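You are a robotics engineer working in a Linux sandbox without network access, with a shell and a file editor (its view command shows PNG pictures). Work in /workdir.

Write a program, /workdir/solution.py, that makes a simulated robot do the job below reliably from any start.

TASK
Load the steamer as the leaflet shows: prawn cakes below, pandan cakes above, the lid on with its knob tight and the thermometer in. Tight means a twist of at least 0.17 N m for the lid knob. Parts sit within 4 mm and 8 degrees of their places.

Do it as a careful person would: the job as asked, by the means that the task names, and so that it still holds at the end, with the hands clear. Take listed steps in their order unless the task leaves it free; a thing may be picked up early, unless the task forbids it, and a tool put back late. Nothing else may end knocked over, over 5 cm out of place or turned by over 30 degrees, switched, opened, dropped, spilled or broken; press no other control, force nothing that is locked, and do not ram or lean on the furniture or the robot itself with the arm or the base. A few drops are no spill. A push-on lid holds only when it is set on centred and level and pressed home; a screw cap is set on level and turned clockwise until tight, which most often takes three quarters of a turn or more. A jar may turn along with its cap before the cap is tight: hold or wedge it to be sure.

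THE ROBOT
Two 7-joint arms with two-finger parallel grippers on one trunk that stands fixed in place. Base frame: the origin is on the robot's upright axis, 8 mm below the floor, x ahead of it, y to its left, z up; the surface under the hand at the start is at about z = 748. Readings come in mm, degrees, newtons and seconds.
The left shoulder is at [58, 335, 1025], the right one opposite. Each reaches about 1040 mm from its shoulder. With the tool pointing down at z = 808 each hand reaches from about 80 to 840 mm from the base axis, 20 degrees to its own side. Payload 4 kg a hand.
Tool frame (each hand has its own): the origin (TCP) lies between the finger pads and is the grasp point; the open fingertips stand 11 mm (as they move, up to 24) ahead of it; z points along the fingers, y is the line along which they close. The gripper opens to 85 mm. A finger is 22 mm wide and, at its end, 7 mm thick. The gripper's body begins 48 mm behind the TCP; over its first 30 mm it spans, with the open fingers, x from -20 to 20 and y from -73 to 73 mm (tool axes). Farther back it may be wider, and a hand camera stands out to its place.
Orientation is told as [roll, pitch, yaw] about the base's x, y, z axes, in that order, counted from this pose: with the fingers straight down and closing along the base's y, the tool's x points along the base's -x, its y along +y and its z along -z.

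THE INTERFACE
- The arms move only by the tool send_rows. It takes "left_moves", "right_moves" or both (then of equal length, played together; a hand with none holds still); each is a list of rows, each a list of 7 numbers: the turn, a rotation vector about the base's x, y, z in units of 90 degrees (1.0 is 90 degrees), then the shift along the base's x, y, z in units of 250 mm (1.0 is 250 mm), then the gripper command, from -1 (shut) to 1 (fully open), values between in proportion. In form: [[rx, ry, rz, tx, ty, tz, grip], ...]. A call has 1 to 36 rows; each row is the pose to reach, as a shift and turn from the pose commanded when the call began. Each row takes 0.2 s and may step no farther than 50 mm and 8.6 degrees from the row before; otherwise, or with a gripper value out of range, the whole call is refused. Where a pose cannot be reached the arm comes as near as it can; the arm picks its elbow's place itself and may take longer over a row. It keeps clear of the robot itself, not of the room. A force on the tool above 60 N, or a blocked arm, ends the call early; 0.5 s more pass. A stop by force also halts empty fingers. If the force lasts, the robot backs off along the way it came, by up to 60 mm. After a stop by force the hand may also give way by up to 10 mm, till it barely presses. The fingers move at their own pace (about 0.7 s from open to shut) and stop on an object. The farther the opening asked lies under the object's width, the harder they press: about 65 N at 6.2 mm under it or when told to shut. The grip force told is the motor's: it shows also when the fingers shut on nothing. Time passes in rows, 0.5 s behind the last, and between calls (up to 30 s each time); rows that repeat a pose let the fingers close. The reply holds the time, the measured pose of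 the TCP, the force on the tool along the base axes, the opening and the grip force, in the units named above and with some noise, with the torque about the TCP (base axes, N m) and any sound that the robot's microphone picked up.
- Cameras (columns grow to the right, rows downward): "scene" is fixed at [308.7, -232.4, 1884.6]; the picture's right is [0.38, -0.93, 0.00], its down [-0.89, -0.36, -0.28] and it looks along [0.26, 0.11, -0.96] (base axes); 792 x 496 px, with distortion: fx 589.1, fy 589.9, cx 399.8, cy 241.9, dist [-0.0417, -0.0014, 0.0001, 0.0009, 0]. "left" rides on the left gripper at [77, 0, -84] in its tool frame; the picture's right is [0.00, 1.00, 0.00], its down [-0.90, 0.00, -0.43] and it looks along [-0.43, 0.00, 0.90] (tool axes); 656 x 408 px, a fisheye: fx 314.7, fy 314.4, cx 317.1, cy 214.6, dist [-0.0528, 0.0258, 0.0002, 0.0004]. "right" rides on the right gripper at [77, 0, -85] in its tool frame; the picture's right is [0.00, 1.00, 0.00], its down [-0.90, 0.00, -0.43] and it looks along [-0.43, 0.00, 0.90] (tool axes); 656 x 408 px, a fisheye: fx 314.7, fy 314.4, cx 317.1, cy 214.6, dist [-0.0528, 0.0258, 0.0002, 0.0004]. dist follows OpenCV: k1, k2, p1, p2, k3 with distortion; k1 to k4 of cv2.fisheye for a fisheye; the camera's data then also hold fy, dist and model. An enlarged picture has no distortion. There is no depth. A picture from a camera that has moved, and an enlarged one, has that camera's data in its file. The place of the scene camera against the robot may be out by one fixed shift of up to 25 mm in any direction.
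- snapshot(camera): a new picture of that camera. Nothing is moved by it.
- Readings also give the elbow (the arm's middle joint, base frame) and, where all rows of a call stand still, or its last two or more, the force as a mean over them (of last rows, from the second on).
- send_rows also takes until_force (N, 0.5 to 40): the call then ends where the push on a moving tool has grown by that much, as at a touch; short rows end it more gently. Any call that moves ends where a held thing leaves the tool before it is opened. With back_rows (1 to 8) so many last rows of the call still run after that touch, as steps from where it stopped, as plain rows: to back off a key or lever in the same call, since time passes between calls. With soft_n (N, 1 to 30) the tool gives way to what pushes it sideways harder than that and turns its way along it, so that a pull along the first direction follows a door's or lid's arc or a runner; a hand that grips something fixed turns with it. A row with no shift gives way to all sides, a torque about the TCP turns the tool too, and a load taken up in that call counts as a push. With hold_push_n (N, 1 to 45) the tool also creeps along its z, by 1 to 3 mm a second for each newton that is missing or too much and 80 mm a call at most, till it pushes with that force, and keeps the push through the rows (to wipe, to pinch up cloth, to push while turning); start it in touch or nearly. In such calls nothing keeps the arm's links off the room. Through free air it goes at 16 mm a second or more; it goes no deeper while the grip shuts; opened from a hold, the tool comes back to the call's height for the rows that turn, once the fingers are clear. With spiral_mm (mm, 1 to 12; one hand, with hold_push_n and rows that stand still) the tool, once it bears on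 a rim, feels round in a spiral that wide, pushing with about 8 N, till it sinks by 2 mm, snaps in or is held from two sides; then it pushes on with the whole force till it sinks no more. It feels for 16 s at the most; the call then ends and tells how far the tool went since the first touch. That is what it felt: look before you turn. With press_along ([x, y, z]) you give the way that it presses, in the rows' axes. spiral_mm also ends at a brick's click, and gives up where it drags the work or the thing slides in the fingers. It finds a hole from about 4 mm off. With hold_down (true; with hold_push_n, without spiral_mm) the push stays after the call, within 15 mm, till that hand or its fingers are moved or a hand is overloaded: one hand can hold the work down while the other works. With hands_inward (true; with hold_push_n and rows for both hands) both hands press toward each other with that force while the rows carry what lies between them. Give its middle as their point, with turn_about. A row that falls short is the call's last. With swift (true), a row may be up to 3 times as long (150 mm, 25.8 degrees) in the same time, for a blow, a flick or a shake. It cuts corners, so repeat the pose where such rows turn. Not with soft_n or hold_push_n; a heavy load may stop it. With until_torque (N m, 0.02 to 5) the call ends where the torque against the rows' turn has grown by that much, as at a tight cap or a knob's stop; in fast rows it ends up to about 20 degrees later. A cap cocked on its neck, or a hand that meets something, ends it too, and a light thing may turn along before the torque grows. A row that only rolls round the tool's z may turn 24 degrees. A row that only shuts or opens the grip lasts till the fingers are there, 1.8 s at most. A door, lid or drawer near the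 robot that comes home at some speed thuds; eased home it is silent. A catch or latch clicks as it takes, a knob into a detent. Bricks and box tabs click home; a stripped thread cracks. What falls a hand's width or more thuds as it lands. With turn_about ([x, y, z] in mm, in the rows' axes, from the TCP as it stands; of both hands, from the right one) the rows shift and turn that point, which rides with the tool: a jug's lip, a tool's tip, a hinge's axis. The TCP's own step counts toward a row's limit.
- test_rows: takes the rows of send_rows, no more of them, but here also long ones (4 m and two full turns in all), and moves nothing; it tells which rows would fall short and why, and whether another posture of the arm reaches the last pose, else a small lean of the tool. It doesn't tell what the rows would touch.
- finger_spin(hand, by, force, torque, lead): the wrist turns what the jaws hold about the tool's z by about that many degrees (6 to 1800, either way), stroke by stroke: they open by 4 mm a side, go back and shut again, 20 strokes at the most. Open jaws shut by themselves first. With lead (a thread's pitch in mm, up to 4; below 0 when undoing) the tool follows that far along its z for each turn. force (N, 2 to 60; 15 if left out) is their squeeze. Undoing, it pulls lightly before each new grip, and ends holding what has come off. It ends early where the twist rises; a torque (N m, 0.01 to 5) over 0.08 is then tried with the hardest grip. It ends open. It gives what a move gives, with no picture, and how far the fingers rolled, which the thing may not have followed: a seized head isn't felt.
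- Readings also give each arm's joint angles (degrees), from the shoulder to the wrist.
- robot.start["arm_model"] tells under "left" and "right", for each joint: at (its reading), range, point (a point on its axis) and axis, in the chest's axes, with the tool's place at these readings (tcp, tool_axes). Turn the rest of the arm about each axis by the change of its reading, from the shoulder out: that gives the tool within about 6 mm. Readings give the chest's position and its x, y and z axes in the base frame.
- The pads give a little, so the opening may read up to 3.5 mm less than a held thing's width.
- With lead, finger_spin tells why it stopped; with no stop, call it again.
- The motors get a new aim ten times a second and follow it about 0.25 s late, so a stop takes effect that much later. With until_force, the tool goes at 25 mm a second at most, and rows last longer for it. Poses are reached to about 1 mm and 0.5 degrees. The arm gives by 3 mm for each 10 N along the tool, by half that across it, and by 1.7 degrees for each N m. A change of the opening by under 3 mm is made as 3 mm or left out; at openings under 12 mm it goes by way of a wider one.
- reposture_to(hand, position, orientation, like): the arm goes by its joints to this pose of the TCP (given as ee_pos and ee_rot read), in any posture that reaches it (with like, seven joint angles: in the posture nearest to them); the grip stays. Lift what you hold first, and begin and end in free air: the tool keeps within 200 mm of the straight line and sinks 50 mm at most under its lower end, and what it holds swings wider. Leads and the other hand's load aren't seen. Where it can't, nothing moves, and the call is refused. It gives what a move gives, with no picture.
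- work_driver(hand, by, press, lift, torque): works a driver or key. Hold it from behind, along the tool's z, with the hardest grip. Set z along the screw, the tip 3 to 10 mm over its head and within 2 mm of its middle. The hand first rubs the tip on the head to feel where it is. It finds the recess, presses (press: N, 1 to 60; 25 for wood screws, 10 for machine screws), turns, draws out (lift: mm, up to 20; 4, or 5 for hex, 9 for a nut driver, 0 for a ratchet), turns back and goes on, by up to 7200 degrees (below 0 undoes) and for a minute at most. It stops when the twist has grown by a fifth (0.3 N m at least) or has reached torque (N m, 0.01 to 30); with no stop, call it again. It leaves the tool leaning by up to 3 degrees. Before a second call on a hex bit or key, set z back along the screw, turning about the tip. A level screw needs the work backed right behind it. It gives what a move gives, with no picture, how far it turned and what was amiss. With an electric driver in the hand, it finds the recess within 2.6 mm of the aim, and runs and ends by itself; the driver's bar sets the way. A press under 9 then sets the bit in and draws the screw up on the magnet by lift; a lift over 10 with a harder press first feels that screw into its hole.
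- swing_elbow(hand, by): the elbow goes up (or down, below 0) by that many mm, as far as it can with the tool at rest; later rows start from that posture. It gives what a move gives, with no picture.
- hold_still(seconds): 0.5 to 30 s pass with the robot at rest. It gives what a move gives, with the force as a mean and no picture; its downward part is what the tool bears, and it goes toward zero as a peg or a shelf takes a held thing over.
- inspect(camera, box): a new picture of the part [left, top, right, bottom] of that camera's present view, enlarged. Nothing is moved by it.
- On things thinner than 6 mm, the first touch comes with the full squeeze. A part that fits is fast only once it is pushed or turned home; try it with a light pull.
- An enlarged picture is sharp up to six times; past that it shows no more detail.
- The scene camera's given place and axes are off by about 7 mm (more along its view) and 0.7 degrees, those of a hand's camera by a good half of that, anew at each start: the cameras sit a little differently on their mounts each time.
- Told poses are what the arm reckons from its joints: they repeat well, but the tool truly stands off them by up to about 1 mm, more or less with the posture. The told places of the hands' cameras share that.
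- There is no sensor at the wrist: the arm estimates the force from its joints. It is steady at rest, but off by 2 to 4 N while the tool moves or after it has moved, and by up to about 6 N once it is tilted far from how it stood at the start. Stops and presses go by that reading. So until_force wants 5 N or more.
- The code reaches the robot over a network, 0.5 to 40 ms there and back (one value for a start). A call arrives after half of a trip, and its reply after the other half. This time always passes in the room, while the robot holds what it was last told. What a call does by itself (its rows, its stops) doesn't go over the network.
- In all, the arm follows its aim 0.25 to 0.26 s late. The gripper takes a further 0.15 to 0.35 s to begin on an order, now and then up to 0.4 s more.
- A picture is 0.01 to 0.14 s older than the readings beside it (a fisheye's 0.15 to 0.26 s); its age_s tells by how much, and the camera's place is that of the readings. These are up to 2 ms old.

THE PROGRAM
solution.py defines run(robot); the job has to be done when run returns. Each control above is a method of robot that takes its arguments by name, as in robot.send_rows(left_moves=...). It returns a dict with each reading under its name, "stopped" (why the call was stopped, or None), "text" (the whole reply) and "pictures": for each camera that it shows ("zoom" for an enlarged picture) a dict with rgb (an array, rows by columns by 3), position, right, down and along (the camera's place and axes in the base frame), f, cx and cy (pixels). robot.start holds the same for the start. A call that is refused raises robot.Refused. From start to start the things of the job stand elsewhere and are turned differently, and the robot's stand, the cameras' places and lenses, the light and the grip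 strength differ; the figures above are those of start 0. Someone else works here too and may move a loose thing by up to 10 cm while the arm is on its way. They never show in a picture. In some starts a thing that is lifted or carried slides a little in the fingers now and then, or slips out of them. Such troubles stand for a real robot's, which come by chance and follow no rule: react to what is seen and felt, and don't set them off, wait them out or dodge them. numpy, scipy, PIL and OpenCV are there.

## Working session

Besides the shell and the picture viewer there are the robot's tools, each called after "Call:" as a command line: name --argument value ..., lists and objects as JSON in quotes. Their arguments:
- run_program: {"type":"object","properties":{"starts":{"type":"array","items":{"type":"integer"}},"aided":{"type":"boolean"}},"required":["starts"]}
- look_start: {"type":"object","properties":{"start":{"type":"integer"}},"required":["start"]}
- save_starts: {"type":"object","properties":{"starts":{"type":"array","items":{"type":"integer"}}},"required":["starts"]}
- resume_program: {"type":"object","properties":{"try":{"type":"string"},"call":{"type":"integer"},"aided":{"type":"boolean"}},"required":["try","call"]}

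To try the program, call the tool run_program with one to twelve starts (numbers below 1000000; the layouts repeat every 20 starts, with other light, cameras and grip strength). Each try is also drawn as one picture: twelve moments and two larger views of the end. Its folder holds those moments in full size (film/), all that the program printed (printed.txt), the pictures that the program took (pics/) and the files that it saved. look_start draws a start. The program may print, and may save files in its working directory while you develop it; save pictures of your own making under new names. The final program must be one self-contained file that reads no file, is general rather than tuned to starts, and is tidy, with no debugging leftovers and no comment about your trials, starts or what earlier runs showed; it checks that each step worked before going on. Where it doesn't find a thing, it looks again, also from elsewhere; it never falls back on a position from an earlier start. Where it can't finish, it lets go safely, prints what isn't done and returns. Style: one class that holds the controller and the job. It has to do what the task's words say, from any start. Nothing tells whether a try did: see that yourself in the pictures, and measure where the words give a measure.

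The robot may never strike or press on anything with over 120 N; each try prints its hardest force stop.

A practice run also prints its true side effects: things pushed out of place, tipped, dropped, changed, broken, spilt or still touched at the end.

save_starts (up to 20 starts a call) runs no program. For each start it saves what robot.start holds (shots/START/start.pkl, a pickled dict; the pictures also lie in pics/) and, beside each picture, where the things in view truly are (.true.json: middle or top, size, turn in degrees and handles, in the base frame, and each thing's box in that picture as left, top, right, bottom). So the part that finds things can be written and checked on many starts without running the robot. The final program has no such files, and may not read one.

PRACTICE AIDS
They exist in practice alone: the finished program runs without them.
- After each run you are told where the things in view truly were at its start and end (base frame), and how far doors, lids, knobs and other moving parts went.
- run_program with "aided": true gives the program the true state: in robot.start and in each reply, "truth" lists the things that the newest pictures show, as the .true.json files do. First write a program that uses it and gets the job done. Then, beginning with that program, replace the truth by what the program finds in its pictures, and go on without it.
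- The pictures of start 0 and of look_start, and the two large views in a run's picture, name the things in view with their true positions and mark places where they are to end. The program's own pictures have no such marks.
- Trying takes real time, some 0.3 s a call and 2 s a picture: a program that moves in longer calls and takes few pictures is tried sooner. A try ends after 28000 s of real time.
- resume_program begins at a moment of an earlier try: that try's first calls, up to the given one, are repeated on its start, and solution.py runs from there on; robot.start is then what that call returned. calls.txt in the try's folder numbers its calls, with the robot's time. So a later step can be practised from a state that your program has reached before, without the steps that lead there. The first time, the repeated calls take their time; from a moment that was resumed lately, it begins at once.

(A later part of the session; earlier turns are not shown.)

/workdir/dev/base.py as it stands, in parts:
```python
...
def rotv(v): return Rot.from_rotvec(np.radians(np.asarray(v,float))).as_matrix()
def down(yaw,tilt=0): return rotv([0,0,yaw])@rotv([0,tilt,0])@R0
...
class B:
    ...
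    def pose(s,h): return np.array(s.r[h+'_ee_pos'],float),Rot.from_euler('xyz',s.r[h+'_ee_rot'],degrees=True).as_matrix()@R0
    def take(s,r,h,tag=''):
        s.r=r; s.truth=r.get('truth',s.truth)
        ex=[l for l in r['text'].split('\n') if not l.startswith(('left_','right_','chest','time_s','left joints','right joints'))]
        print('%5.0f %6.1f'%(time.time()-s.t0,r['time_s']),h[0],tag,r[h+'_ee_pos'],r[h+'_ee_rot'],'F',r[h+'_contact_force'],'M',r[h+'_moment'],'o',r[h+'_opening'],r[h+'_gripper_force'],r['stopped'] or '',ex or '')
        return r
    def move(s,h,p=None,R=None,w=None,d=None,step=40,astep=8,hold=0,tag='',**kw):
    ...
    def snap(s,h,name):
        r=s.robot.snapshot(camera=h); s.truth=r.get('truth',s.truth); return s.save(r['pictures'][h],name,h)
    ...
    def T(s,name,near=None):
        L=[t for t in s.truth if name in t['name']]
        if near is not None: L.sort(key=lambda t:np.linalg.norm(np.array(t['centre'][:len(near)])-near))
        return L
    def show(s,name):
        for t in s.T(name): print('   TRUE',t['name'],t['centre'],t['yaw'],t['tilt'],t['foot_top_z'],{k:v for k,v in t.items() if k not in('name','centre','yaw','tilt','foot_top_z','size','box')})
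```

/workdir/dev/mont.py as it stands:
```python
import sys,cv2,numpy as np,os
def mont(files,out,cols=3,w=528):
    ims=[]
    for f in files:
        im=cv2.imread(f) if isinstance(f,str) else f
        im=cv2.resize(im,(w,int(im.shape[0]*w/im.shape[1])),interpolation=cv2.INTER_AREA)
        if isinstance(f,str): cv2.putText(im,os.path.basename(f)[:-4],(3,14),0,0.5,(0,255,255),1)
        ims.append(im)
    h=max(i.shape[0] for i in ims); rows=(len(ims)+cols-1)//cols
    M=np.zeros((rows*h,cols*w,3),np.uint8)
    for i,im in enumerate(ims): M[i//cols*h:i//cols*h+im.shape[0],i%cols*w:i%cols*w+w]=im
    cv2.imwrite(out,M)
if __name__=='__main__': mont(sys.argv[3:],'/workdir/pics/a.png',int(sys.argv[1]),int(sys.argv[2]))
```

View /workdir/pics/a.png

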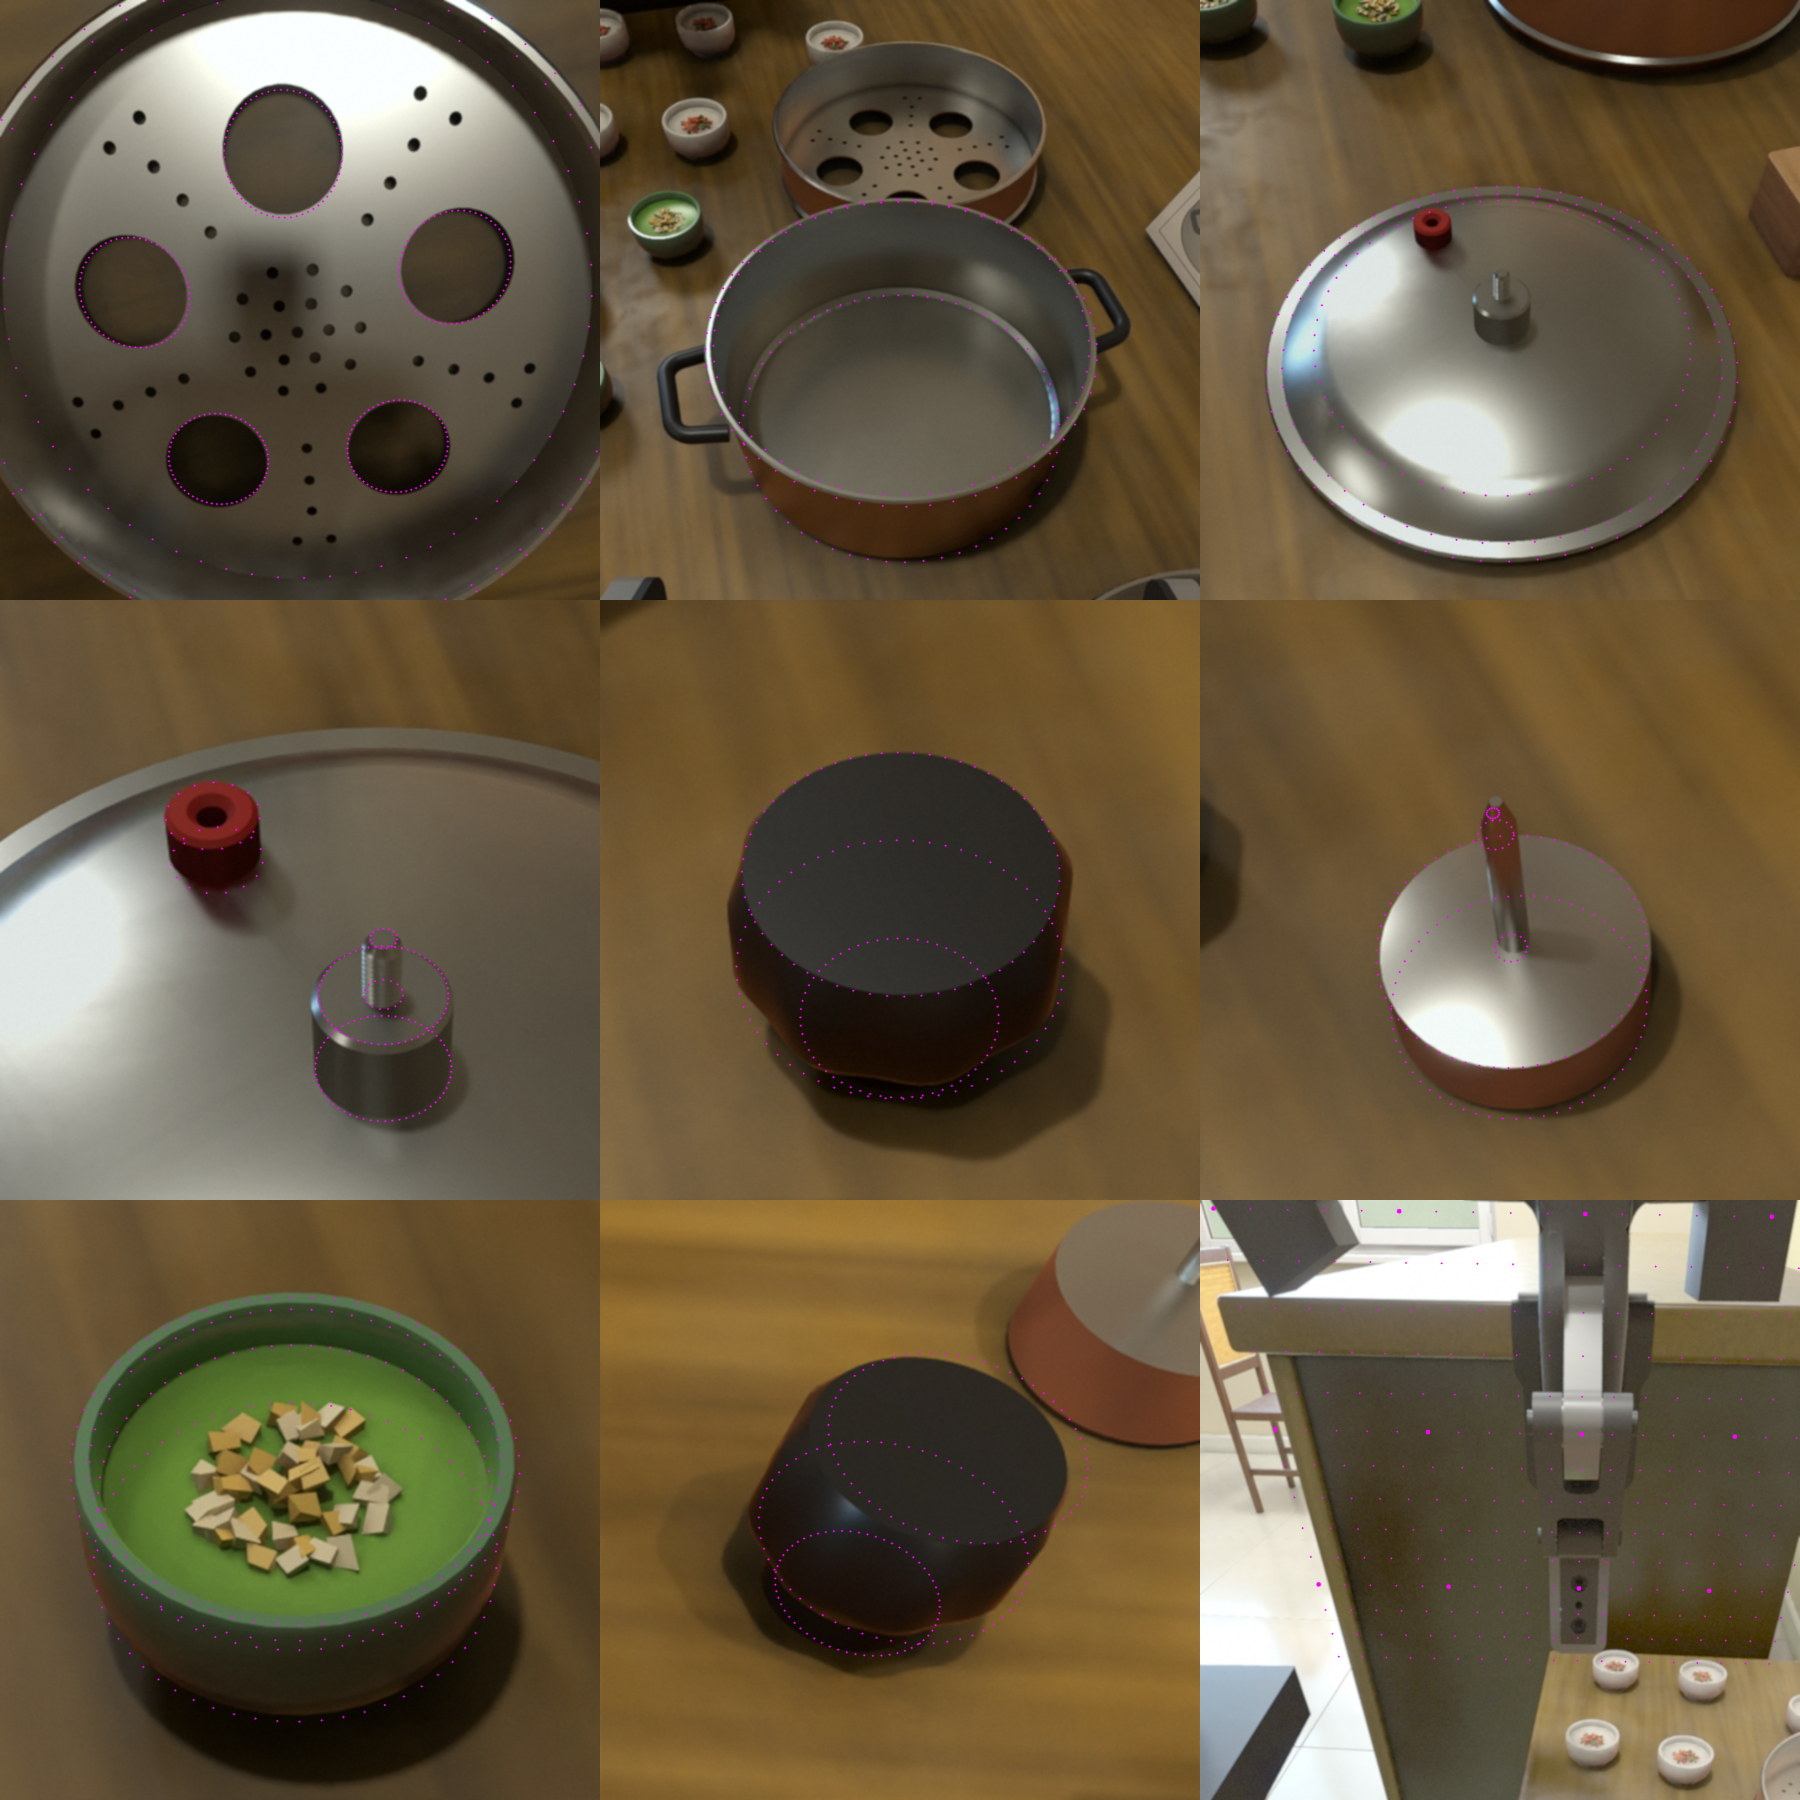

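```bash
cd /workdir; cat >> dev/base.py <<'EOF'
    def yaw(s,h):
        y=s.pose(h)[1][:,1]; a=np.degrees(np.arctan2(y[1],y[0]))-90
        return s.wrap(h,a)
    def wrap(s,h,a): return (a+20)%360-20 if h=='left' else (a+340)%360-340
    def go(s,h,p,yaw,tilt=0,**kw):
        yaw=s.wrap(h,yaw); y0=s.yaw(h)
        if abs(yaw-y0)>160: s.move(h,(s.pose(h)[0]+p)/2,down((yaw+y0)/2,tilt/2))
        return s.move(h,p,down(yaw,tilt),**kw)
    def fine(s,h,p,R=None):
        for i in range(3):
            if np.linalg.norm(s.pose(h)[0]-p)<0.3: break
            s.move(h,p,R,hold=1,tag='fine')
def u2(a): return np.array([np.cos(np.radians(a)),np.sin(np.radians(a)),0])
Z=np.array([0,0,1.])
EOF
cat > dev/e3.py <<'EOF'
def run(robot):
    b=B(robot); T0=list(b.truth)
    pot=b.T('pot')[0]; z0=pot['foot_top_z'][0]; pc=np.array([*pot['centre'][:2],z0]); py=pot['yaw']
    park={'left':([450,380,z0+330],180),'right':([450,-380,z0+330],-180)}
    for h in park: b.go(h,np.array(park[h][0]),park[h][1])
    def near(n,p):
        t=b.T(n,p)[0]; print('   TRUE',t['name'],t['centre'],t['yaw'],t['tilt'],t['foot_top_z']); return t
    for lvl,(h,sg,kind) in enumerate((('left',1,'prawn'),('right',-1,'pandan'))):
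        t=b.T('tier',[600,sg*300])[0]; c=np.array([*t['centre'][:2],z0]); foot=68+38*lvl
        g=c+[0,sg*94,48]
        b.go(h,g+Z*60,180,w=25); b.move(h,g); b.fine(h,g); b.move(h,w=0); b.move(h,d=Z*(foot+30),step=20); t=near('tier',c+Z*(foot+50))
        dy=(py-t['yaw']+36)%72-36; off=rotv(Z*dy)@(b.pose(h)[0]-t['centre'])
        b.go(h,pc+Z*(foot+23+30)+off,180+dy); b.fine(h,pc+Z*(foot+23+14)+off); b.snap(h,'ht%d'%lvl)
        b.move(h,d=-Z*20,step=2,until_force=8); b.move(h,w=20); b.move(h,d=Z*70); t=near('tier',pc+Z*(foot+23))
        tc=np.array([*t['centre'][:2],t['foot_top_z'][0]])
        cups=sorted([x for x in T0 if kind in x['name']],key=lambda x:-sg*x['centre'][1])
        for i,cup in enumerate(cups):
            h2='left' if cup['centre'][1]>pc[1] else 'right'
            if h2!=h: b.go(h,np.array(park[h][0]),park[h][1]); h=h2
            a=t['yaw']+54+72*i; hole=tc+53*u2(a); yaw=(a-90)%180+90
            c=np.array([*cup['centre'][:2],z0]); g=c+Z*(26+20-11)
            b.go(h,c+Z*(foot+110),yaw,w=70); b.move(h,g+Z*40); b.move(h,g,step=15); b.move(h,w=45); b.move(h,c+Z*(foot+110)); tt=near(kind,c+Z*(foot+80))
            off=b.pose(h)[0]-tt['centre']
            b.move(h,hole+Z*110); b.move(h,hole+Z*(13+13+8)+off,step=15,hold=1)
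            if i in(0,4): b.snap(h,'hc%d%d'%(lvl,i))
            b.move(h,d=-Z*18,step=2,until_force=6); near(kind,hole+Z*25); b.move(h,w=54); b.move(h,hole+Z*110); near(kind,hole+Z*25); print('   hole',hole)
        b.snap(h,'loaded%d'%lvl)
        b.go(h,np.array(park[h][0]),park[h][1])
    h='right'; t=[x for x in T0 if 'steamer lid' in x['name']][0]; c=np.array([*t['centre'][:2],z0]); dy=(py-t['yaw']+180)%360-180
    g=c+Z*(25+23); b.go(h,c+Z*200,-180-dy/2,w=45); b.move(h,g+Z*30); b.move(h,g,step=10); b.fine(h,g); b.move(h,w=0); b.move(h,d=Z*180); t=near('steamer lid',c); b.snap(h,'hl')
    b.go(h,pc+Z*(48+180),-180+dy/2); b.fine(h,pc+Z*(48+144+14)); b.snap(h,'hl2'); b.move(h,d=-Z*20,step=2,until_force=8); b.move(h,w=45); b.move(h,d=Z*70); t=near('steamer lid',c)
    lc=np.array([*t['centre'][:2],t['foot_top_z'][0]])
    t=[x for x in T0 if 'knob' in x['name']][0]; c=np.array([*t['centre'][:2],z0]); g=c+Z*(9+22)
    b.go(h,c+Z*250,-180,w=60); b.move(h,g+Z*30); b.move(h,g,step=10); b.fine(h,g); b.move(h,w=28); b.move(h,c+Z*260); t=near('knob',c); b.snap(h,'hk')
    off=b.pose(h)[0]-t['centre']; b.move(h,lc+Z*(52+12+20)+off); b.fine(h,lc+Z*(52+12+4)+off); b.snap(h,'hk2'); near('knob',c)
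EOF
cat dev/base.py dev/e3.py > solution.py
```

```text
(no output)
```

Call:
run_program --starts '[4]' --aided true

```text
start 4: the program ran to its end; ended at 266 s after 172 calls; force stops 0; side effects: steam knob is still touched; picture: runs/006_start4/film.png
truly, at the start (base frame, mm): steamer pot middle [565.0, -29.0, 774.0], turned -85.0 degrees; steamer tier middle [619.0, 203.0, 759.0], turned -89.0 degrees; prawn rice cake middle [545.0, 348.0, 749.0], turned 143.0 degrees; prawn rice cake middle [389.0, 277.0, 749.0], turned 83.0 degrees; prawn rice cake middle [431.0, 384.0, 749.0], turned 76.0 degrees; prawn rice cake middle [462.0, 304.0, 749.0], turned -83.0 degrees; prawn rice cake middle [662.0, 376.0, 749.0], turned 111.0 degrees; steamer tier middle [626.0, -254.0, 759.0], turned -87.0 degrees; pandan rice cake middle [392.0, 143.0, 749.0], turned -56.0 degrees; pandan rice cake middle [379.0, 11.0, 749.0], turned 103.0 degrees; pandan rice cake middle [460.0, 223.0, 749.0], turned -88.0 degrees; pandan rice cake middle [384.0, -138.0, 749.0], turned 106.0 degrees; pandan rice cake middle [405.0, -233.0, 749.0], turned -103.0 degrees; steamer lid middle [485.0, -501.0, 762.0], turned 176.0 degrees; thermometer middle [496.0, -205.0, 757.0], turned -65.0 degrees; lid knob middle [643.0, -396.0, 748.0], turned -69.0 degrees
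truly, at the end (base frame, mm): steamer pot middle [565.0, -29.0, 774.0], turned -85.0 degrees; steamer tier middle [629.0, 159.0, 759.0], turned -89.0 degrees; prawn rice cake middle [612.0, 209.0, 757.0], turned 143.0 degrees; prawn rice cake middle [614.0, 108.0, 757.0], turned 83.0 degrees; prawn rice cake middle [673.0, 129.0, 757.0], turned 76.0 degrees; prawn rice cake middle [576.0, 158.0, 757.0], turned -83.0 degrees; prawn rice cake middle [670.0, 190.0, 757.0], turned 111.0 degrees; steamer tier middle [567.0, -29.0, 827.0], turned -85.0 degrees; pandan rice cake middle [515.0, -33.0, 825.0], turned -55.0 degrees; pandan rice cake middle [547.0, 20.0, 825.0], turned 102.0 degrees; pandan rice cake middle [555.0, -80.0, 825.0], turned -88.0 degrees; pandan rice cake middle [607.0, 6.0, 825.0], turned 106.0 degrees; pandan rice cake middle [612.0, -57.0, 825.0], turned -104.0 degrees; steamer lid middle [565.0, -29.0, 868.0], turned -85.0 degrees; thermometer middle [496.0, -205.0, 757.0], turned -65.0 degrees; lid knob middle [564.0, -28.0, 910.0], turned -69.0 degrees
5] M [0.01, -0.21, 0.09] o 21.1 93.4  
   TRUE steamer lid [485.0, -500.0, 943.0] 176.0 0 [916.0, 969.0]
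  193  241.3 r  [565.5, -29.6, 963.1] [0.0, -0.1, -130.5] F [-2.4, -0.2, -2.2] M [0.17, -0.52, 0.06] o 21.1 93.6  
  194  242.2 r fine [564.0, -28.5, 942.6] [-0.1, 0.1, -130.7] F [-2.1, -0.7, 0.7] M [0.04, -0.34, -0.07] o 21.1 93.6  
  195  243.1 r fine [565.3, -28.5, 941.8] [-0.1, 0.1, -130.7] F [-1.9, -0.9, -2.5] M [0.25, -0.36, -0.06] o 21.1 93.5  
  195  244.1 r fine [565.4, -29.6, 942.3] [-0.1, 0.1, -130.7] F [-1.1, 1.9, -2.2] M [-0.21, -0.26, -0.1] o 21.1 93.5  
  198  246.7 r  [565.4, -29.6, 922.3] [-0.1, 0.0, -130.7] F [-2.0, 0.0, -1.3] M [0.01, -0.32, -0.03] o 21.1 93.9  
  199  247.8 r  [565.5, -29.6, 922.5] [-0.1, 0.1, -130.2] F [-1.5, -0.2, 1.7] M [0.14, -0.31, -0.03] o 45.1 0.0  
  200  248.7 r  [565.0, -29.2, 992.8] [-0.1, 0.1, -130.2] F [-0.5, 1.3, 0.7] M [-0.22, -0.28, 0.08] o 45.1 0.0  
   TRUE steamer lid [565.0, -29.0, 868.0] -85.0 0 [842.0, 894.0]
  201  251.2 r  [643.5, -395.8, 985.0] [-0.3, -0.2, 179.7] F [0.1, 0.4, 0.9] M [0.11, -0.01, 0.09] o 60.5 0.0  
  202  252.8 r  [642.9, -396.3, 797.8] [-0.1, -0.1, 179.8] F [0.2, 0.1, 2.4] M [0.05, -0.04, 0.11] o 60.5 0.1  
  202  254.1 r  [643.1, -396.4, 766.3] [-0.1, -0.1, 179.8] F [-1.0, -0.2, 2.6] M [0.19, -0.14, 0.0] o 60.5 0.1  
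  203  255.0 r fine [642.8, -396.4, 767.1] [-0.1, -0.1, 179.8] F [-0.9, 0.0, 1.3] M [0.04, -0.11, -0.02] o 60.5 0.1  
  203  256.0 r fine [643.2, -395.2, 767.3] [-0.1, -0.1, 179.8] F [-1.3, -0.4, 1.7] M [0.16, -0.16, -0.01] o 60.5 0.2  
  204  256.9 r fine [643.0, -396.5, 767.0] [-0.1, -0.1, 179.7] F [-1.6, -1.2, 0.8] M [0.27, -0.23, 0.14] o 60.5 0.0  
  205  258.7 r  [643.0, -396.5, 767.2] [-0.1, -0.1, 179.8] F [-1.6, -1.2, 0.9] M [0.28, -0.23, 0.15] o 34.3 57.1  
  206  260.5 r  [642.6, -395.9, 995.8] [-0.1, -0.2, 179.7] F [-0.6, -2.3, -0.6] M [0.38, -0.19, -0.07] o 34.3 57.2  
   TRUE lid knob [642.0, -396.0, 977.0] -69.0 0 [965.0, 989.0]
  209  263.1 r  [566.7, -28.8, 943.9] [0.1, 0.0, 179.7] F [-2.4, 0.4, 0.2] M [0.08, -0.31, 0.18] o 34.3 56.6  
  210  264.0 r fine [564.9, -28.7, 929.7] [-0.1, -0.1, 179.7] F [-0.7, -0.8, 1.1] M [0.15, -0.22, -0.04] o 34.3 57.2  
  210  264.9 r fine [566.0, -28.9, 928.5] [-0.1, -0.1, 179.7] F [-2.5, -0.8, 1.3] M [0.1, -0.57, 0.01] o 34.3 56.7  
  211  265.8 r fine [564.6, -28.8, 928.6] [-0.1, -0.1, 179.8] F [-0.5, -0.8, -1.1] M [0.29, -0.21, 0.08] o 34.3 56.8  
   TRUE lid knob [564.0, -28.0, 910.0] -69.0 0 [898.0, 922.0]
```

```bash
cd /workdir/runs/006*; grep  "TRUE\|reach\|stop\|refus\|hole\|sound\|o 4[4-8]" printed.txt | awk '!/o 4[4-8]/ || !p {print} {p=/o 4[4-8]/}' | cut -c1-150 | head -70; tail -3 calls.txt; python3 ../../dev/mont.py 3 528 h*.png loaded*.png
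```

```text
   TRUE steamer tier [629.0, 159.0, 759.0] -89.0 0 [736.0, 782.0]
   TRUE steamer tier [629.0, 159.0, 759.0] -89.0 0 [736.0, 782.0]
   22   33.4 l  [431.8, 384.1, 770.9] [0.0, -0.1, 145.4] F [-1.6, -1.3, 0.8] M [0.15, -0.16, 0.08] o 47.5 23.6  
   TRUE prawn rice cake [430.0, 384.0, 893.0] 76.0 0 [880.0, 906.0]
   25   37.1 l  [672.4, 128.5, 844.9] [0.0, -0.4, 145.4] F [0.1, -0.1, -1.4] M [-0.02, -0.04, 0.04] o 47.5 24.7  
   TRUE prawn rice cake [674.0, 129.0, 757.0] 76.0 0 [743.0, 770.0]
   TRUE prawn rice cake [672.0, 130.0, 757.0] 76.0 0 [744.0, 770.0]
   hole [672.41505835 128.60044887 736.        ]
   36   49.6 l  [661.9, 376.7, 770.7] [-0.1, -0.2, -143.0] F [-1.7, -1.5, 0.6] M [0.19, -0.22, 0.08] o 47.3 24.0  
   TRUE prawn rice cake [661.0, 375.0, 893.0] 111.0 0 [880.0, 906.0]
   38   52.5 l  [672.5, 191.8, 846.1] [-0.3, -0.1, -142.9] F [0.2, -0.2, 0.4] M [0.01, -0.01, 0.07] o 47.3 24.0  
   TRUE prawn rice cake [671.0, 190.0, 757.0] 111.0 0 [744.0, 770.0]
   TRUE prawn rice cake [670.0, 190.0, 757.0] 111.0 0 [743.0, 770.0]
   hole [671.32768203 190.89619623 736.        ]
   49   65.8 l  [544.7, 347.9, 772.0] [0.0, 0.1, 109.1] F [0.5, -1.1, 1.4] M [0.12, 0.11, 0.12] o 46.8 24.1  
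   TRUE prawn rice cake [545.0, 349.0, 892.0] 143.0 0 [879.0, 905.0]
   52   69.6 l  [612.2, 209.6, 845.9] [0.0, 0.1, 109.1] F [-1.2, -2.0, -0.9] M [0.22, -0.22, 0.07] o 46.8 24.7  
   TRUE prawn rice cake [612.0, 209.0, 757.0] 143.0 0 [743.0, 770.0]
   TRUE prawn rice cake [612.0, 209.0, 757.0] 143.0 0 [744.0, 770.0]
   hole [611.74488781 209.11248451 736.        ]
   62   82.7 l  [461.9, 304.5, 771.5] [0.3, -0.1, -179.4] F [-1.5, -0.9, -0.3] M [0.06, -0.1, 0.12] o 47.3 13.7  
   TRUE prawn rice cake [462.0, 304.0, 892.0] -83.0 0 [879.0, 905.0]
   65   85.8 l  [576.3, 157.6, 844.8] [0.3, -0.3, -179.5] F [-1.2, -2.2, -0.3] M [0.31, -0.14, 0.15] o 47.3 13.8  
   TRUE prawn rice cake [577.0, 158.0, 757.0] -83.0 0 [743.0, 770.0]
   TRUE prawn rice cake [576.0, 158.0, 757.0] -83.0 0 [744.0, 770.0]
   hole [576.00807216 158.07502246 736.        ]
   74   98.2 l  [389.1, 276.3, 771.7] [-0.1, -0.3, -107.0] F [-1.3, -0.6, 0.6] M [-0.03, -0.24, 0.07] o 46.8 23.1  
   TRUE prawn rice cake [389.0, 278.0, 892.0] 83.0 0 [879.0, 905.0]
   77  101.7 l  [613.5, 108.2, 845.0] [-0.5, -0.1, -107.0] F [-1.8, -1.4, -1.2] M [0.1, -0.3, 0.15] o 46.8 22.9  
   TRUE prawn rice cake [614.0, 108.0, 757.0] 83.0 0 [743.0, 770.0]
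   TRUE prawn rice cake [614.0, 108.0, 757.0] 83.0 0 [744.0, 770.0]
   hole [613.50429965 108.31584793 736.        ]
   TRUE steamer tier [623.0, -255.0, 895.0] -85.0 1 [871.0, 919.0]
   TRUE steamer tier [567.0, -29.0, 827.0] -85.0 0 [804.0, 850.0]
  107  137.3 r  [404.9, -233.9, 771.5] [0.1, -0.1, 148.8] F [1.0, 0.9, 3.1] M [-0.02, -0.01, 0.07] o 47.5 14.0  
   TRUE pandan rice cake [404.0, -232.0, 929.0] -104.0 0 [916.0, 942.0]
  111  141.5 r  [612.8, -55.8, 913.5] [0.3, -0.2, 148.8] F [-3.2, -0.6, 1.2] M [0.1, -0.66, -0.03] o 47.5 14.3  
   TRUE pandan rice cake [613.0, -57.0, 825.0] -104.0 0 [811.0, 838.0]
   TRUE pandan rice cake [613.0, -57.0, 825.0] -104.0 0 [812.0, 838.0]
   hole [612.42986694 -56.29701797 804.        ]
  121  154.7 r  [384.6, -137.8, 771.3] [-0.2, 0.1, -138.9] F [-2.2, -0.9, 1.0] M [0.17, -0.39, 0.15] o 47.5 22.6  
   TRUE pandan rice cake [384.0, -139.0, 929.0] 106.0 0 [916.0, 942.0]
  125  158.9 r  [605.9, 6.5, 913.2] [-0.2, -0.3, -138.8] F [-1.2, -2.4, 0.9] M [0.42, -0.2, -0.02] o 47.5 22.3  
   TRUE pandan rice cake [608.0, 6.0, 825.0] 106.0 0 [812.0, 838.0]
   TRUE pandan rice cake [608.0, 6.0, 825.0] 106.0 0 [812.0, 838.0]
   hole [606.99960775   5.77112854 804.        ]
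  139  178.1 l  [379.9, 10.4, 771.4] [0.1, -0.1, 112.9] F [-1.2, -0.4, 1.0] M [0.09, -0.16, 0.1] o 46.8 17.3  
   TRUE pandan rice cake [379.0, 11.0, 929.0] 102.0 0 [916.0, 942.0]
  144  182.7 l  [545.9, 19.4, 915.0] [0.1, -0.1, 113.0] F [-0.2, -0.6, -0.9] M [0.05, -0.01, 0.04] o 46.8 17.0  
   TRUE pandan rice cake [547.0, 20.0, 825.0] 102.0 0 [811.0, 838.0]
   TRUE pandan rice cake [547.0, 20.0, 825.0] 102.0 0 [812.0, 838.0]
   hole [546.29125019  19.78675723 804.        ]
  155  196.8 l  [393.3, 142.5, 772.4] [-0.1, 0.0, -174.9] F [-0.1, 0.6, 0.8] M [-0.21, -0.11, 0.16] o 47.3 14.0  
   TRUE pandan rice cake [390.0, 144.0, 929.0] -55.0 0 [916.0, 942.0]
  158  200.2 l  [514.6, -34.6, 913.9] [-0.3, -0.1, -174.9] F [-0.6, -0.7, 0.5] M [0.04, -0.13, 0.09] o 47.3 13.5  
   TRUE pandan rice cake [515.0, -33.0, 825.0] -55.0 0 [811.0, 838.0]
   TRUE pandan rice cake [515.0, -33.0, 825.0] -55.0 0 [812.0, 838.0]
   hole [514.201681   -33.61925437 804.        ]
  167  212.6 l  [460.4, 222.6, 772.0] [-0.1, 0.2, -103.2] F [-0.9, -0.3, -0.1] M [-0.02, -0.03, 0.23] o 47.3 23.7  
   TRUE pandan rice cake [459.0, 223.0, 930.0] -88.0 0 [917.0, 943.0]
  171  216.4 l  [556.3, -81.3, 913.9] [-0.2, 0.4, -103.2] F [-0.9, -0.7, -1.2] M [0.18, -0.11, -0.01] o 47.3 23.6  
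   TRUE pandan rice cake [555.0, -80.0, 825.0] -88.0 0 [811.0, 838.0]
   TRUE pandan rice cake [555.0, -80.0, 825.0] -88.0 0 [812.0, 838.0]
   hole [555.07759412 -80.64161343 804.        ]
  183  228.8 r  [484.4, -501.7, 935.5] [-0.1, 0.1, 130.3] F [-1.4, 1.3, 1.1] M [-0.18, -0.41, 0.06] o 45.1 0.1  
   TRUE steamer lid [485.0, -500.0, 943.0] 176.0 0 [916.0, 969.0]
  199  247.8 r  [565.5, -29.6, 922.5] [-0.1, 0.1, -130.2] F [-1.5, -0.2, 1.7] M [0.14, -0.31, -0.03] o 45.1 0.0  
   TRUE steamer lid [565.0, -29.0, 868.0] -85.0 0 [842.0, 894.0]
   TRUE lid knob [642.0, -396.0, 977.0] -69.0 0 [965.0, 989.0]
   TRUE lid knob [564.0, -28.0, 910.0] -69.0 0 [898.0, 922.0]
170 264.9 s send_rows
171 265.8 s send_rows
172 265.9 s snapshot
```

View /workdir/pics/a.png

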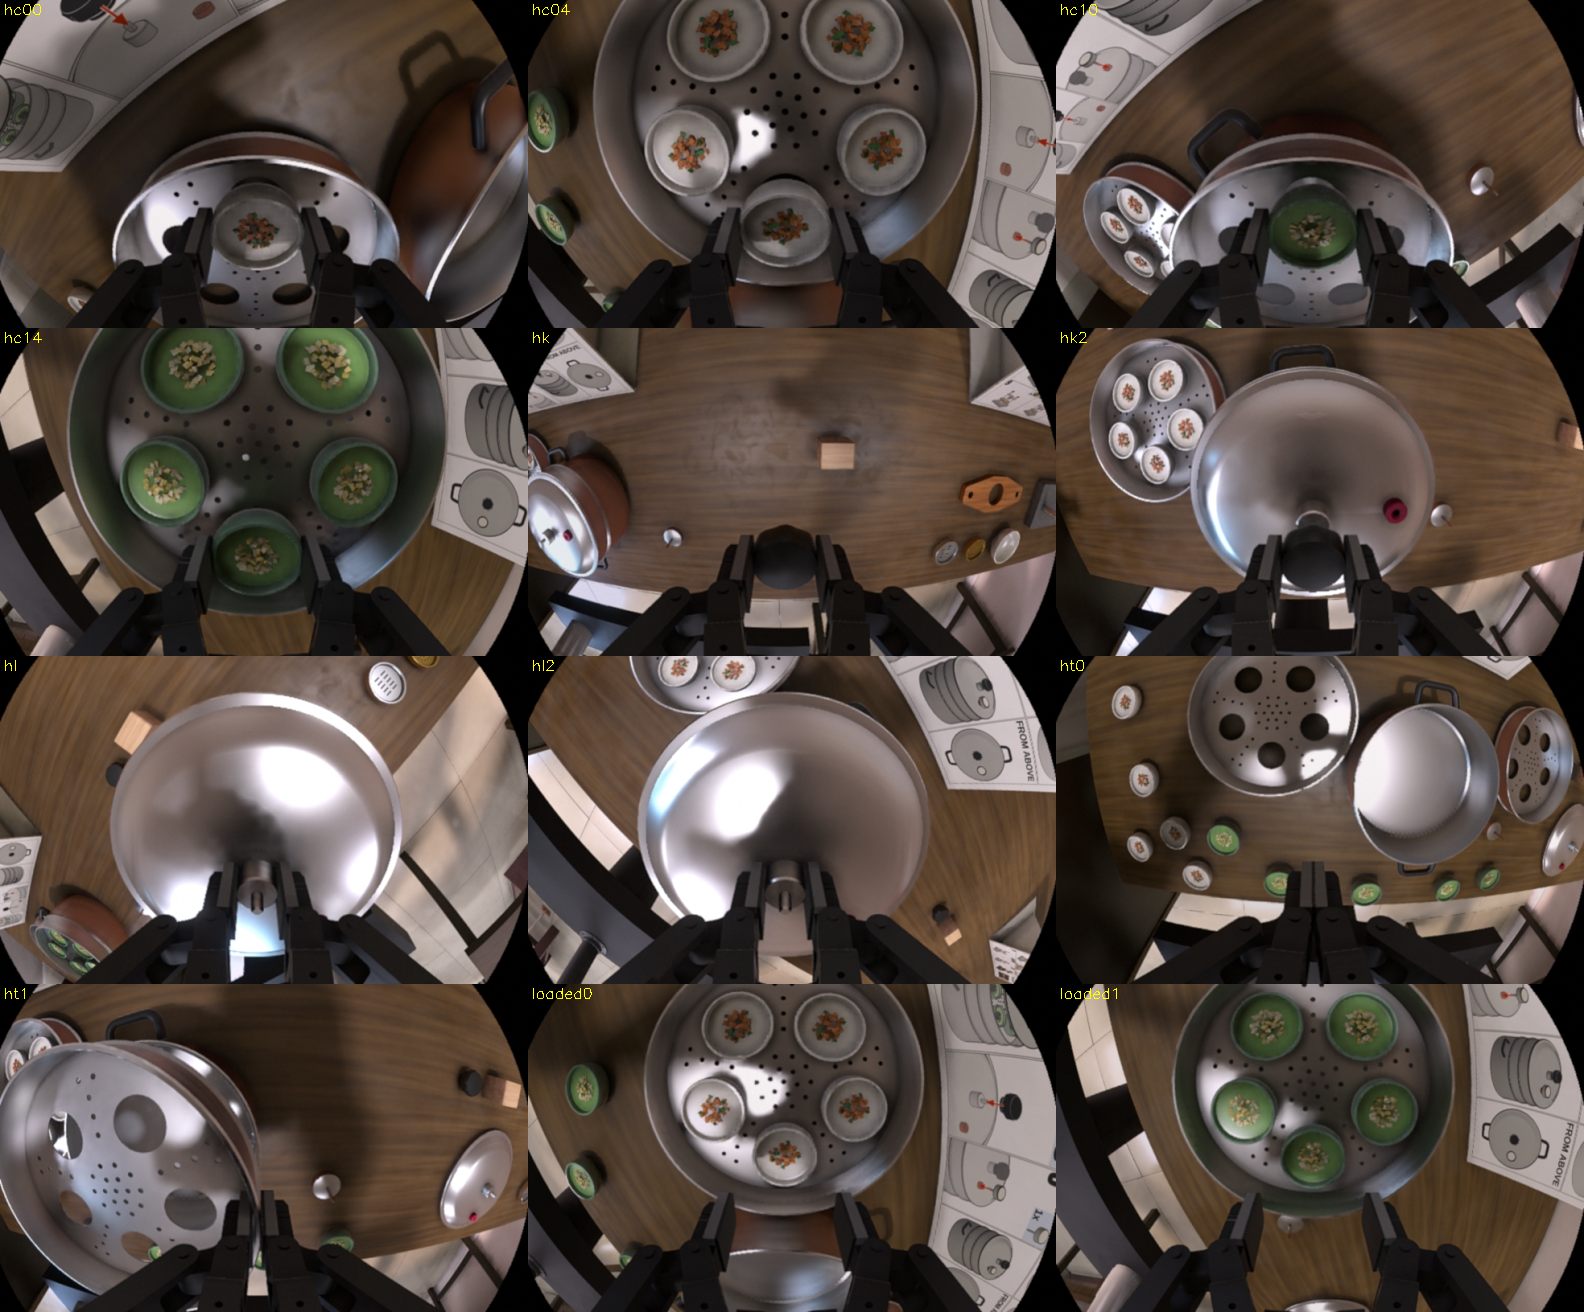

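```bash
cd /workdir; cat > dev/e4.py <<'EOF'
def run(robot):
    b=B(robot); h='right'; b.g[h]=28/42.5-1
    def sh(): b.show('lid')
    b.move(h,d=-Z*16,step=1,until_force=6); sh()
    b.take(robot.send_rows(right_moves=[[0,0,0,0,0,0,b.g[h]]]*5,hold_push_n=8),h); sh()
    for k in range(2):
        b.take(robot.send_rows(right_moves=[[0,0,-(i+1)*10/90,0,0,0,b.g[h]] for i in range(7)],hold_push_n=8,until_torque=0.3),h); sh()
    for k in range(5):
        b.take(robot.finger_spin(hand=h,by=360,force=25,torque=0.3,lead=1.0),h); sh()
    b.snap(h,'k')
EOF
cat dev/base.py dev/e4.py > solution.py
```

```text
(no output)
```

Call:
resume_program --try "runs/006_start4" --call 172 --aided true

```text
start 4: the program ran to its end; ended at 447 s after 10 calls; force stops 0; side effects: none; picture: runs/007_start4/film.png
truly, at the start (base frame, mm): steamer pot middle [565.0, -29.0, 774.0], turned -85.0 degrees; steamer tier middle [619.0, 203.0, 759.0], turned -89.0 degrees; prawn rice cake middle [545.0, 348.0, 749.0], turned 143.0 degrees; prawn rice cake middle [389.0, 277.0, 749.0], turned 83.0 degrees; prawn rice cake middle [431.0, 384.0, 749.0], turned 76.0 degrees; prawn rice cake middle [462.0, 304.0, 749.0], turned -83.0 degrees; prawn rice cake middle [662.0, 376.0, 749.0], turned 111.0 degrees; steamer tier middle [626.0, -254.0, 759.0], turned -87.0 degrees; pandan rice cake middle [392.0, 143.0, 749.0], turned -56.0 degrees; pandan rice cake middle [379.0, 11.0, 749.0], turned 103.0 degrees; pandan rice cake middle [460.0, 223.0, 749.0], turned -88.0 degrees; pandan rice cake middle [384.0, -138.0, 749.0], turned 106.0 degrees; pandan rice cake middle [405.0, -233.0, 749.0], turned -103.0 degrees; steamer lid middle [485.0, -501.0, 762.0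], turned 176.0 degrees; thermometer middle [496.0, -205.0, 757.0], turned -65.0 degrees; lid knob middle [643.0, -396.0, 748.0], turned -69.0 degrees
truly, at the end (base frame, mm): steamer pot middle [565.0, -29.0, 774.0], turned -85.0 degrees; steamer tier middle [629.0, 159.0, 759.0], turned -89.0 degrees; prawn rice cake middle [612.0, 209.0, 757.0], turned 143.0 degrees; prawn rice cake middle [614.0, 108.0, 757.0], turned 83.0 degrees; prawn rice cake middle [673.0, 129.0, 757.0], turned 76.0 degrees; prawn rice cake middle [576.0, 158.0, 757.0], turned -83.0 degrees; prawn rice cake middle [670.0, 190.0, 757.0], turned 111.0 degrees; steamer tier middle [563.0, -29.0, 827.0], turned -87.0 degrees; pandan rice cake middle [511.0, -33.0, 825.0], turned -57.0 degrees; pandan rice cake middle [545.0, 19.0, 825.0], turned 100.0 degrees; pandan rice cake middle [550.0, -81.0, 825.0], turned -90.0 degrees; pandan rice cake middle [605.0, 3.0, 825.0], turned 104.0 degrees; pandan rice cake middle [607.0, -60.0, 825.0], turned -106.0 degrees; steamer lid middle [561.0, -28.0, 868.0], turned 163.0 degrees; thermometer middle [496.0, -205.0, 757.0], turned -65.0 degrees; lid knob middle [561.0, -28.0, 894.0], turned -164.0 degrees
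r lid [565.0, -29.0, 868.0] -85.0 0 [842.0, 894.0] {}
   TRUE lid knob [565.0, -29.0, 898.0] -69.0 0 [887.0, 910.0] {}
   10  271.0 r  [565.8, -28.5, 917.3] [-0.1, 0.0, 179.7] F [-2.5, 0.0, 8.2] M [-0.45, -0.22, 0.06] o 34.3 57.0  
   TRUE steamer lid [565.0, -28.0, 868.0] -85.0 0 [842.0, 894.0] {}
   TRUE lid knob [565.0, -28.0, 898.0] -69.0 0 [887.0, 910.0] {}
   16  273.4 r  [565.3, -28.3, 917.2] [-0.1, 0.0, 110.0] F [-0.3, -0.7, 5.9] M [-0.07, 0.06, -0.15] o 34.3 57.2  
   TRUE steamer lid [565.0, -27.0, 868.0] -85.0 0 [842.0, 894.0] {}
   TRUE lid knob [565.0, -27.0, 898.0] -139.0 0 [886.0, 910.0] {}
   20  274.9 r  [565.5, -28.3, 917.1] [-0.1, 0.0, 87.2] F [-2.5, -1.9, 0.2] M [0.18, -0.51, 0.09] o 34.3 56.7 stopped in row 3 (right hand): the torque grew by the amount asked; the commanded pose is now the measured one ['stopped in row 3 (right hand): the torque grew by the amount asked; the commanded pose is now the measured one']
   TRUE steamer lid [566.0, -27.0, 868.0] -86.0 0 [842.0, 894.0] {}
   TRUE lid knob [566.0, -27.0, 898.0] -162.0 0 [886.0, 910.0] {}
   70  308.1 r  [564.0, -28.8, 917.0] [-0.1, 0.2, 86.9] F [-3.0, -1.9, 0.3] M [0.4, -0.61, -0.06] o 49.2 0.1  ['fingers rolled: 360.0', 'strokes: 3']
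   TRUE steamer lid [564.0, -29.0, 868.0] -177.0 0 [842.0, 894.0] {}
   TRUE lid knob [564.0, -29.0, 897.0] -162.0 0 [886.0, 909.0] {}
  120  342.2 r  [563.7, -30.4, 918.4] [0.4, 0.8, 86.3] F [-1.9, -1.4, 0.3] M [0.2, -0.19, -0.14] o 49.2 0.1  ['fingers rolled: 360.0', 'strokes: 3']
   TRUE steamer lid [562.0, -30.0, 868.0] 123.0 0 [842.0, 894.0] {}
   TRUE lid knob [562.0, -30.0, 897.0] -162.0 0 [885.0, 908.0] {}
  170  376.9 r  [563.2, -30.3, 920.1] [0.6, 1.0, 86.4] F [-3.6, 0.4, 0.1] M [0.03, -0.72, 0.06] o 49.9 0.1  ['fingers rolled: 360.0', 'strokes: 3']
   TRUE steamer lid [563.0, -30.0, 868.0] 106.0 0 [842.0, 894.0] {}
   TRUE lid knob [563.0, -30.0, 896.0] -163.0 0 [884.0, 907.0] {}
  218  412.0 r  [563.0, -29.7, 921.1] [0.6, 0.9, 86.4] F [-1.8, -0.2, 0.6] M [0.06, -0.22, -0.06] o 49.2 0.2  ['fingers rolled: 360.0', 'strokes: 3']
   TRUE steamer lid [563.0, -29.0, 868.0] 71.0 0 [842.0, 894.0] {}
   TRUE lid knob [563.0, -29.0, 895.0] -163.0 0 [883.0, 907.0] {}
  268  446.8 r  [561.1, -28.2, 921.2] [0.6, 0.8, 86.4] F [-1.0, -0.7, 1.5] M [0.11, -0.18, -0.02] o 48.5 0.0  ['fingers rolled: 360.0', 'strokes: 3']
   TRUE steamer lid [561.0, -28.0, 868.0] 163.0 0 [842.0, 894.0] {}
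   TRUE lid knob [561.0, -28.0, 894.0] -164.0 0 [883.0, 906.0] {}
```

```bash
cd /workdir; cat > dev/e4.py <<'EOF'
def run(robot):
    b=B(robot); h='right'; b.g[h]=-1
    def sh(): print('    ',b.r['right_joint angles'][6],[(t['name'][-4:],t['centre'],t['yaw']) for t in b.truth if 'cake' not in t['name'] and abs(t['centre'][1]+29)<20])
    def turn(a,rate,push,**kw):
        n=int(round(a/rate)); r=b.take(robot.send_rows(right_moves=[[0,0,-(i+1)*rate/90,0,0,0,b.g[h]] for i in range(n)],hold_push_n=push,**kw),h,'turn'); sh(); return r
    def push(f,n=8): b.take(robot.send_rows(right_moves=[[0,0,0,0,0,0,b.g[h]]]*n,hold_push_n=f),h,'push')
    b.move(h,d=-Z*16,step=1,until_force=6); sh()
    p=b.pose(h)[0]; p[:2]=565,-29
    push(8); turn(90,10,8)
    for k in range(9):
        p[2]=b.T('knob')[0]['centre'][2]+19
        b.move(h,p); b.move(h,w=50); b.go(h,p,-45,astep=20); b.move(h,w=0); push(25)
        if k<4: turn(270,15,25)
        else:
            for j in range(3):
                r=turn(90,2.5,25,until_torque=0.4)
                if r['stopped']: break
            if r['stopped']: break
    for j in range(12):
        turn(3,1,25 if j<6 else 45)
EOF
cat dev/base.py dev/e4.py > solution.py
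```

```text
(no output)
```

Call:
resume_program --try "runs/006_start4" --call 172 --aided true

```text
start 4: the program crashed; ended at 300 s after 14 calls; force stops 0; side effects: none; picture: runs/008_start4/film.png
truly, at the start (base frame, mm): steamer pot middle [565.0, -29.0, 774.0], turned -85.0 degrees; steamer tier middle [619.0, 203.0, 759.0], turned -89.0 degrees; prawn rice cake middle [545.0, 348.0, 749.0], turned 143.0 degrees; prawn rice cake middle [389.0, 277.0, 749.0], turned 83.0 degrees; prawn rice cake middle [431.0, 384.0, 749.0], turned 76.0 degrees; prawn rice cake middle [462.0, 304.0, 749.0], turned -83.0 degrees; prawn rice cake middle [662.0, 376.0, 749.0], turned 111.0 degrees; steamer tier middle [626.0, -254.0, 759.0], turned -87.0 degrees; pandan rice cake middle [392.0, 143.0, 749.0], turned -56.0 degrees; pandan rice cake middle [379.0, 11.0, 749.0], turned 103.0 degrees; pandan rice cake middle [460.0, 223.0, 749.0], turned -88.0 degrees; pandan rice cake middle [384.0, -138.0, 749.0], turned 106.0 degrees; pandan rice cake middle [405.0, -233.0, 749.0], turned -103.0 degrees; steamer lid middle [485.0, -501.0, 762.0], turned 176.0 degrees; thermometer middle [496.0, -205.0, 757.0], turned -65.0 degrees; lid knob middle [643.0, -396.0, 748.0], turned -69.0 degrees
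truly, at the end (base frame, mm): steamer pot middle [565.0, -29.0, 774.0], turned -85.0 degrees; steamer tier middle [629.0, 159.0, 759.0], turned -89.0 degrees; prawn rice cake middle [612.0, 209.0, 757.0], turned 143.0 degrees; prawn rice cake middle [614.0, 108.0, 757.0], turned 83.0 degrees; prawn rice cake middle [673.0, 129.0, 757.0], turned 76.0 degrees; prawn rice cake middle [576.0, 158.0, 757.0], turned -83.0 degrees; prawn rice cake middle [670.0, 190.0, 757.0], turned 111.0 degrees; steamer tier middle [567.0, -28.0, 827.0], turned -85.0 degrees; steamer lid middle [567.0, -28.0, 868.0], turned -86.0 degrees; thermometer middle [496.0, -205.0, 757.0], turned -65.0 degrees; lid knob middle [567.0, -28.0, 897.0], turned -68.0 degrees; steamer leaflet middle [855.0, 29.0, 869.0], turned -94.0 degrees
2.5, -1.9, 6.1] M [0.11, -0.28, 0.16] o 34.3 88.8  
     -111.4 [(' pot', [565.0, -29.0, 774.0], -85.0), ('tier', [567.0, -29.0, 827.0], -85.0), (' lid', [566.0, -28.0, 868.0], -86.0), ('knob', [566.0, -28.0, 898.0], -159.0)]
   21  275.2 r  [565.2, -28.8, 917.2] [-0.1, 0.0, 90.0] F [-0.4, -1.2, 5.8] M [0.18, -0.15, 0.2] o 34.3 89.0  
   23  276.8 r  [565.0, -28.9, 917.1] [-0.1, 0.0, 90.0] F [-0.1, -1.8, -1.0] M [0.28, -0.19, 0.18] o 49.9 0.0  
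   25  280.3 r  [564.4, -29.1, 912.4] [0.1, -0.3, -157.7] F [-0.7, -0.5, 0.2] M [0.18, -0.2, 0.0] o 49.9 0.3  
   27  282.5 r  [565.7, -29.5, 917.7] [0.1, 0.3, -44.8] F [-1.4, -0.8, 0.8] M [0.18, -0.27, -0.05] o 49.9 0.1  
   30  284.5 r  [565.0, -29.3, 917.3] [0.1, 0.3, -44.8] F [0.5, 1.3, 1.6] M [-0.15, -0.14, 0.03] o 34.8 86.7  
   35  286.6 r push [566.0, -27.8, 917.5] [0.2, 0.2, -44.8] F [-0.4, 0.5, 20.2] M [-0.53, 0.37, -0.1] o 34.8 86.7  
   59  294.2 r turn [568.1, -27.5, 916.6] [-0.1, -0.4, 45.2] F [-1.2, 0.5, 24.4] M [-0.07, -0.22, 0.09] o 34.3 86.4  
     -165.4 [(' pot', [565.0, -29.0, 774.0], -85.0), ('tier', [567.0, -28.0, 827.0], -85.0), (' lid', [568.0, -28.0, 868.0], -86.0), ('knob', [568.0, -28.0, 897.0], -68.0)]
   61  294.9 r  [566.6, -28.0, 916.5] [-0.1, -0.6, 45.1] F [1.6, 1.0, 24.9] M [0.14, -0.1, -0.02] o 34.3 86.9  
   64  296.5 r  [567.2, -27.9, 916.6] [-0.1, -0.6, 45.1] F [-1.5, -0.7, 0.5] M [0.25, -0.29, -0.05] o 49.9 0.1  
   66  300.4 r  [560.5, -31.5, 897.3] [0.0, 0.9, -179.9] F [-2.3, -1.3, -0.5] M [0.15, -0.41, 0.15] o 49.9 0.1  
Traceback (most recent call last):
  File "solution.py", line 90, in run
    b.move(h,p); b.move(h,w=50); b.go(h,p,-45,astep=20); b.move(h,w=0); push(25)
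                                 ~~~~^^^^^^^^^^^^^^^^^^
  File "solution.py", line 72, in go
    return s.move(h,p,down(yaw,tilt),**kw)
           ~~~~~~^^^^^^^^^^^^^^^^^^^^^^^^^
  File "solution.py", line 43, in move
    return s.take(s.robot.send_rows(**{h+'_moves':rows},**kw),h,tag)
                  ~~~~~~~~~~~~~~~~~^^^^^^^^^^^^^^^^^^^^^^^^^^
Refused: row 1 steps farther than a row can; nothing moved
```

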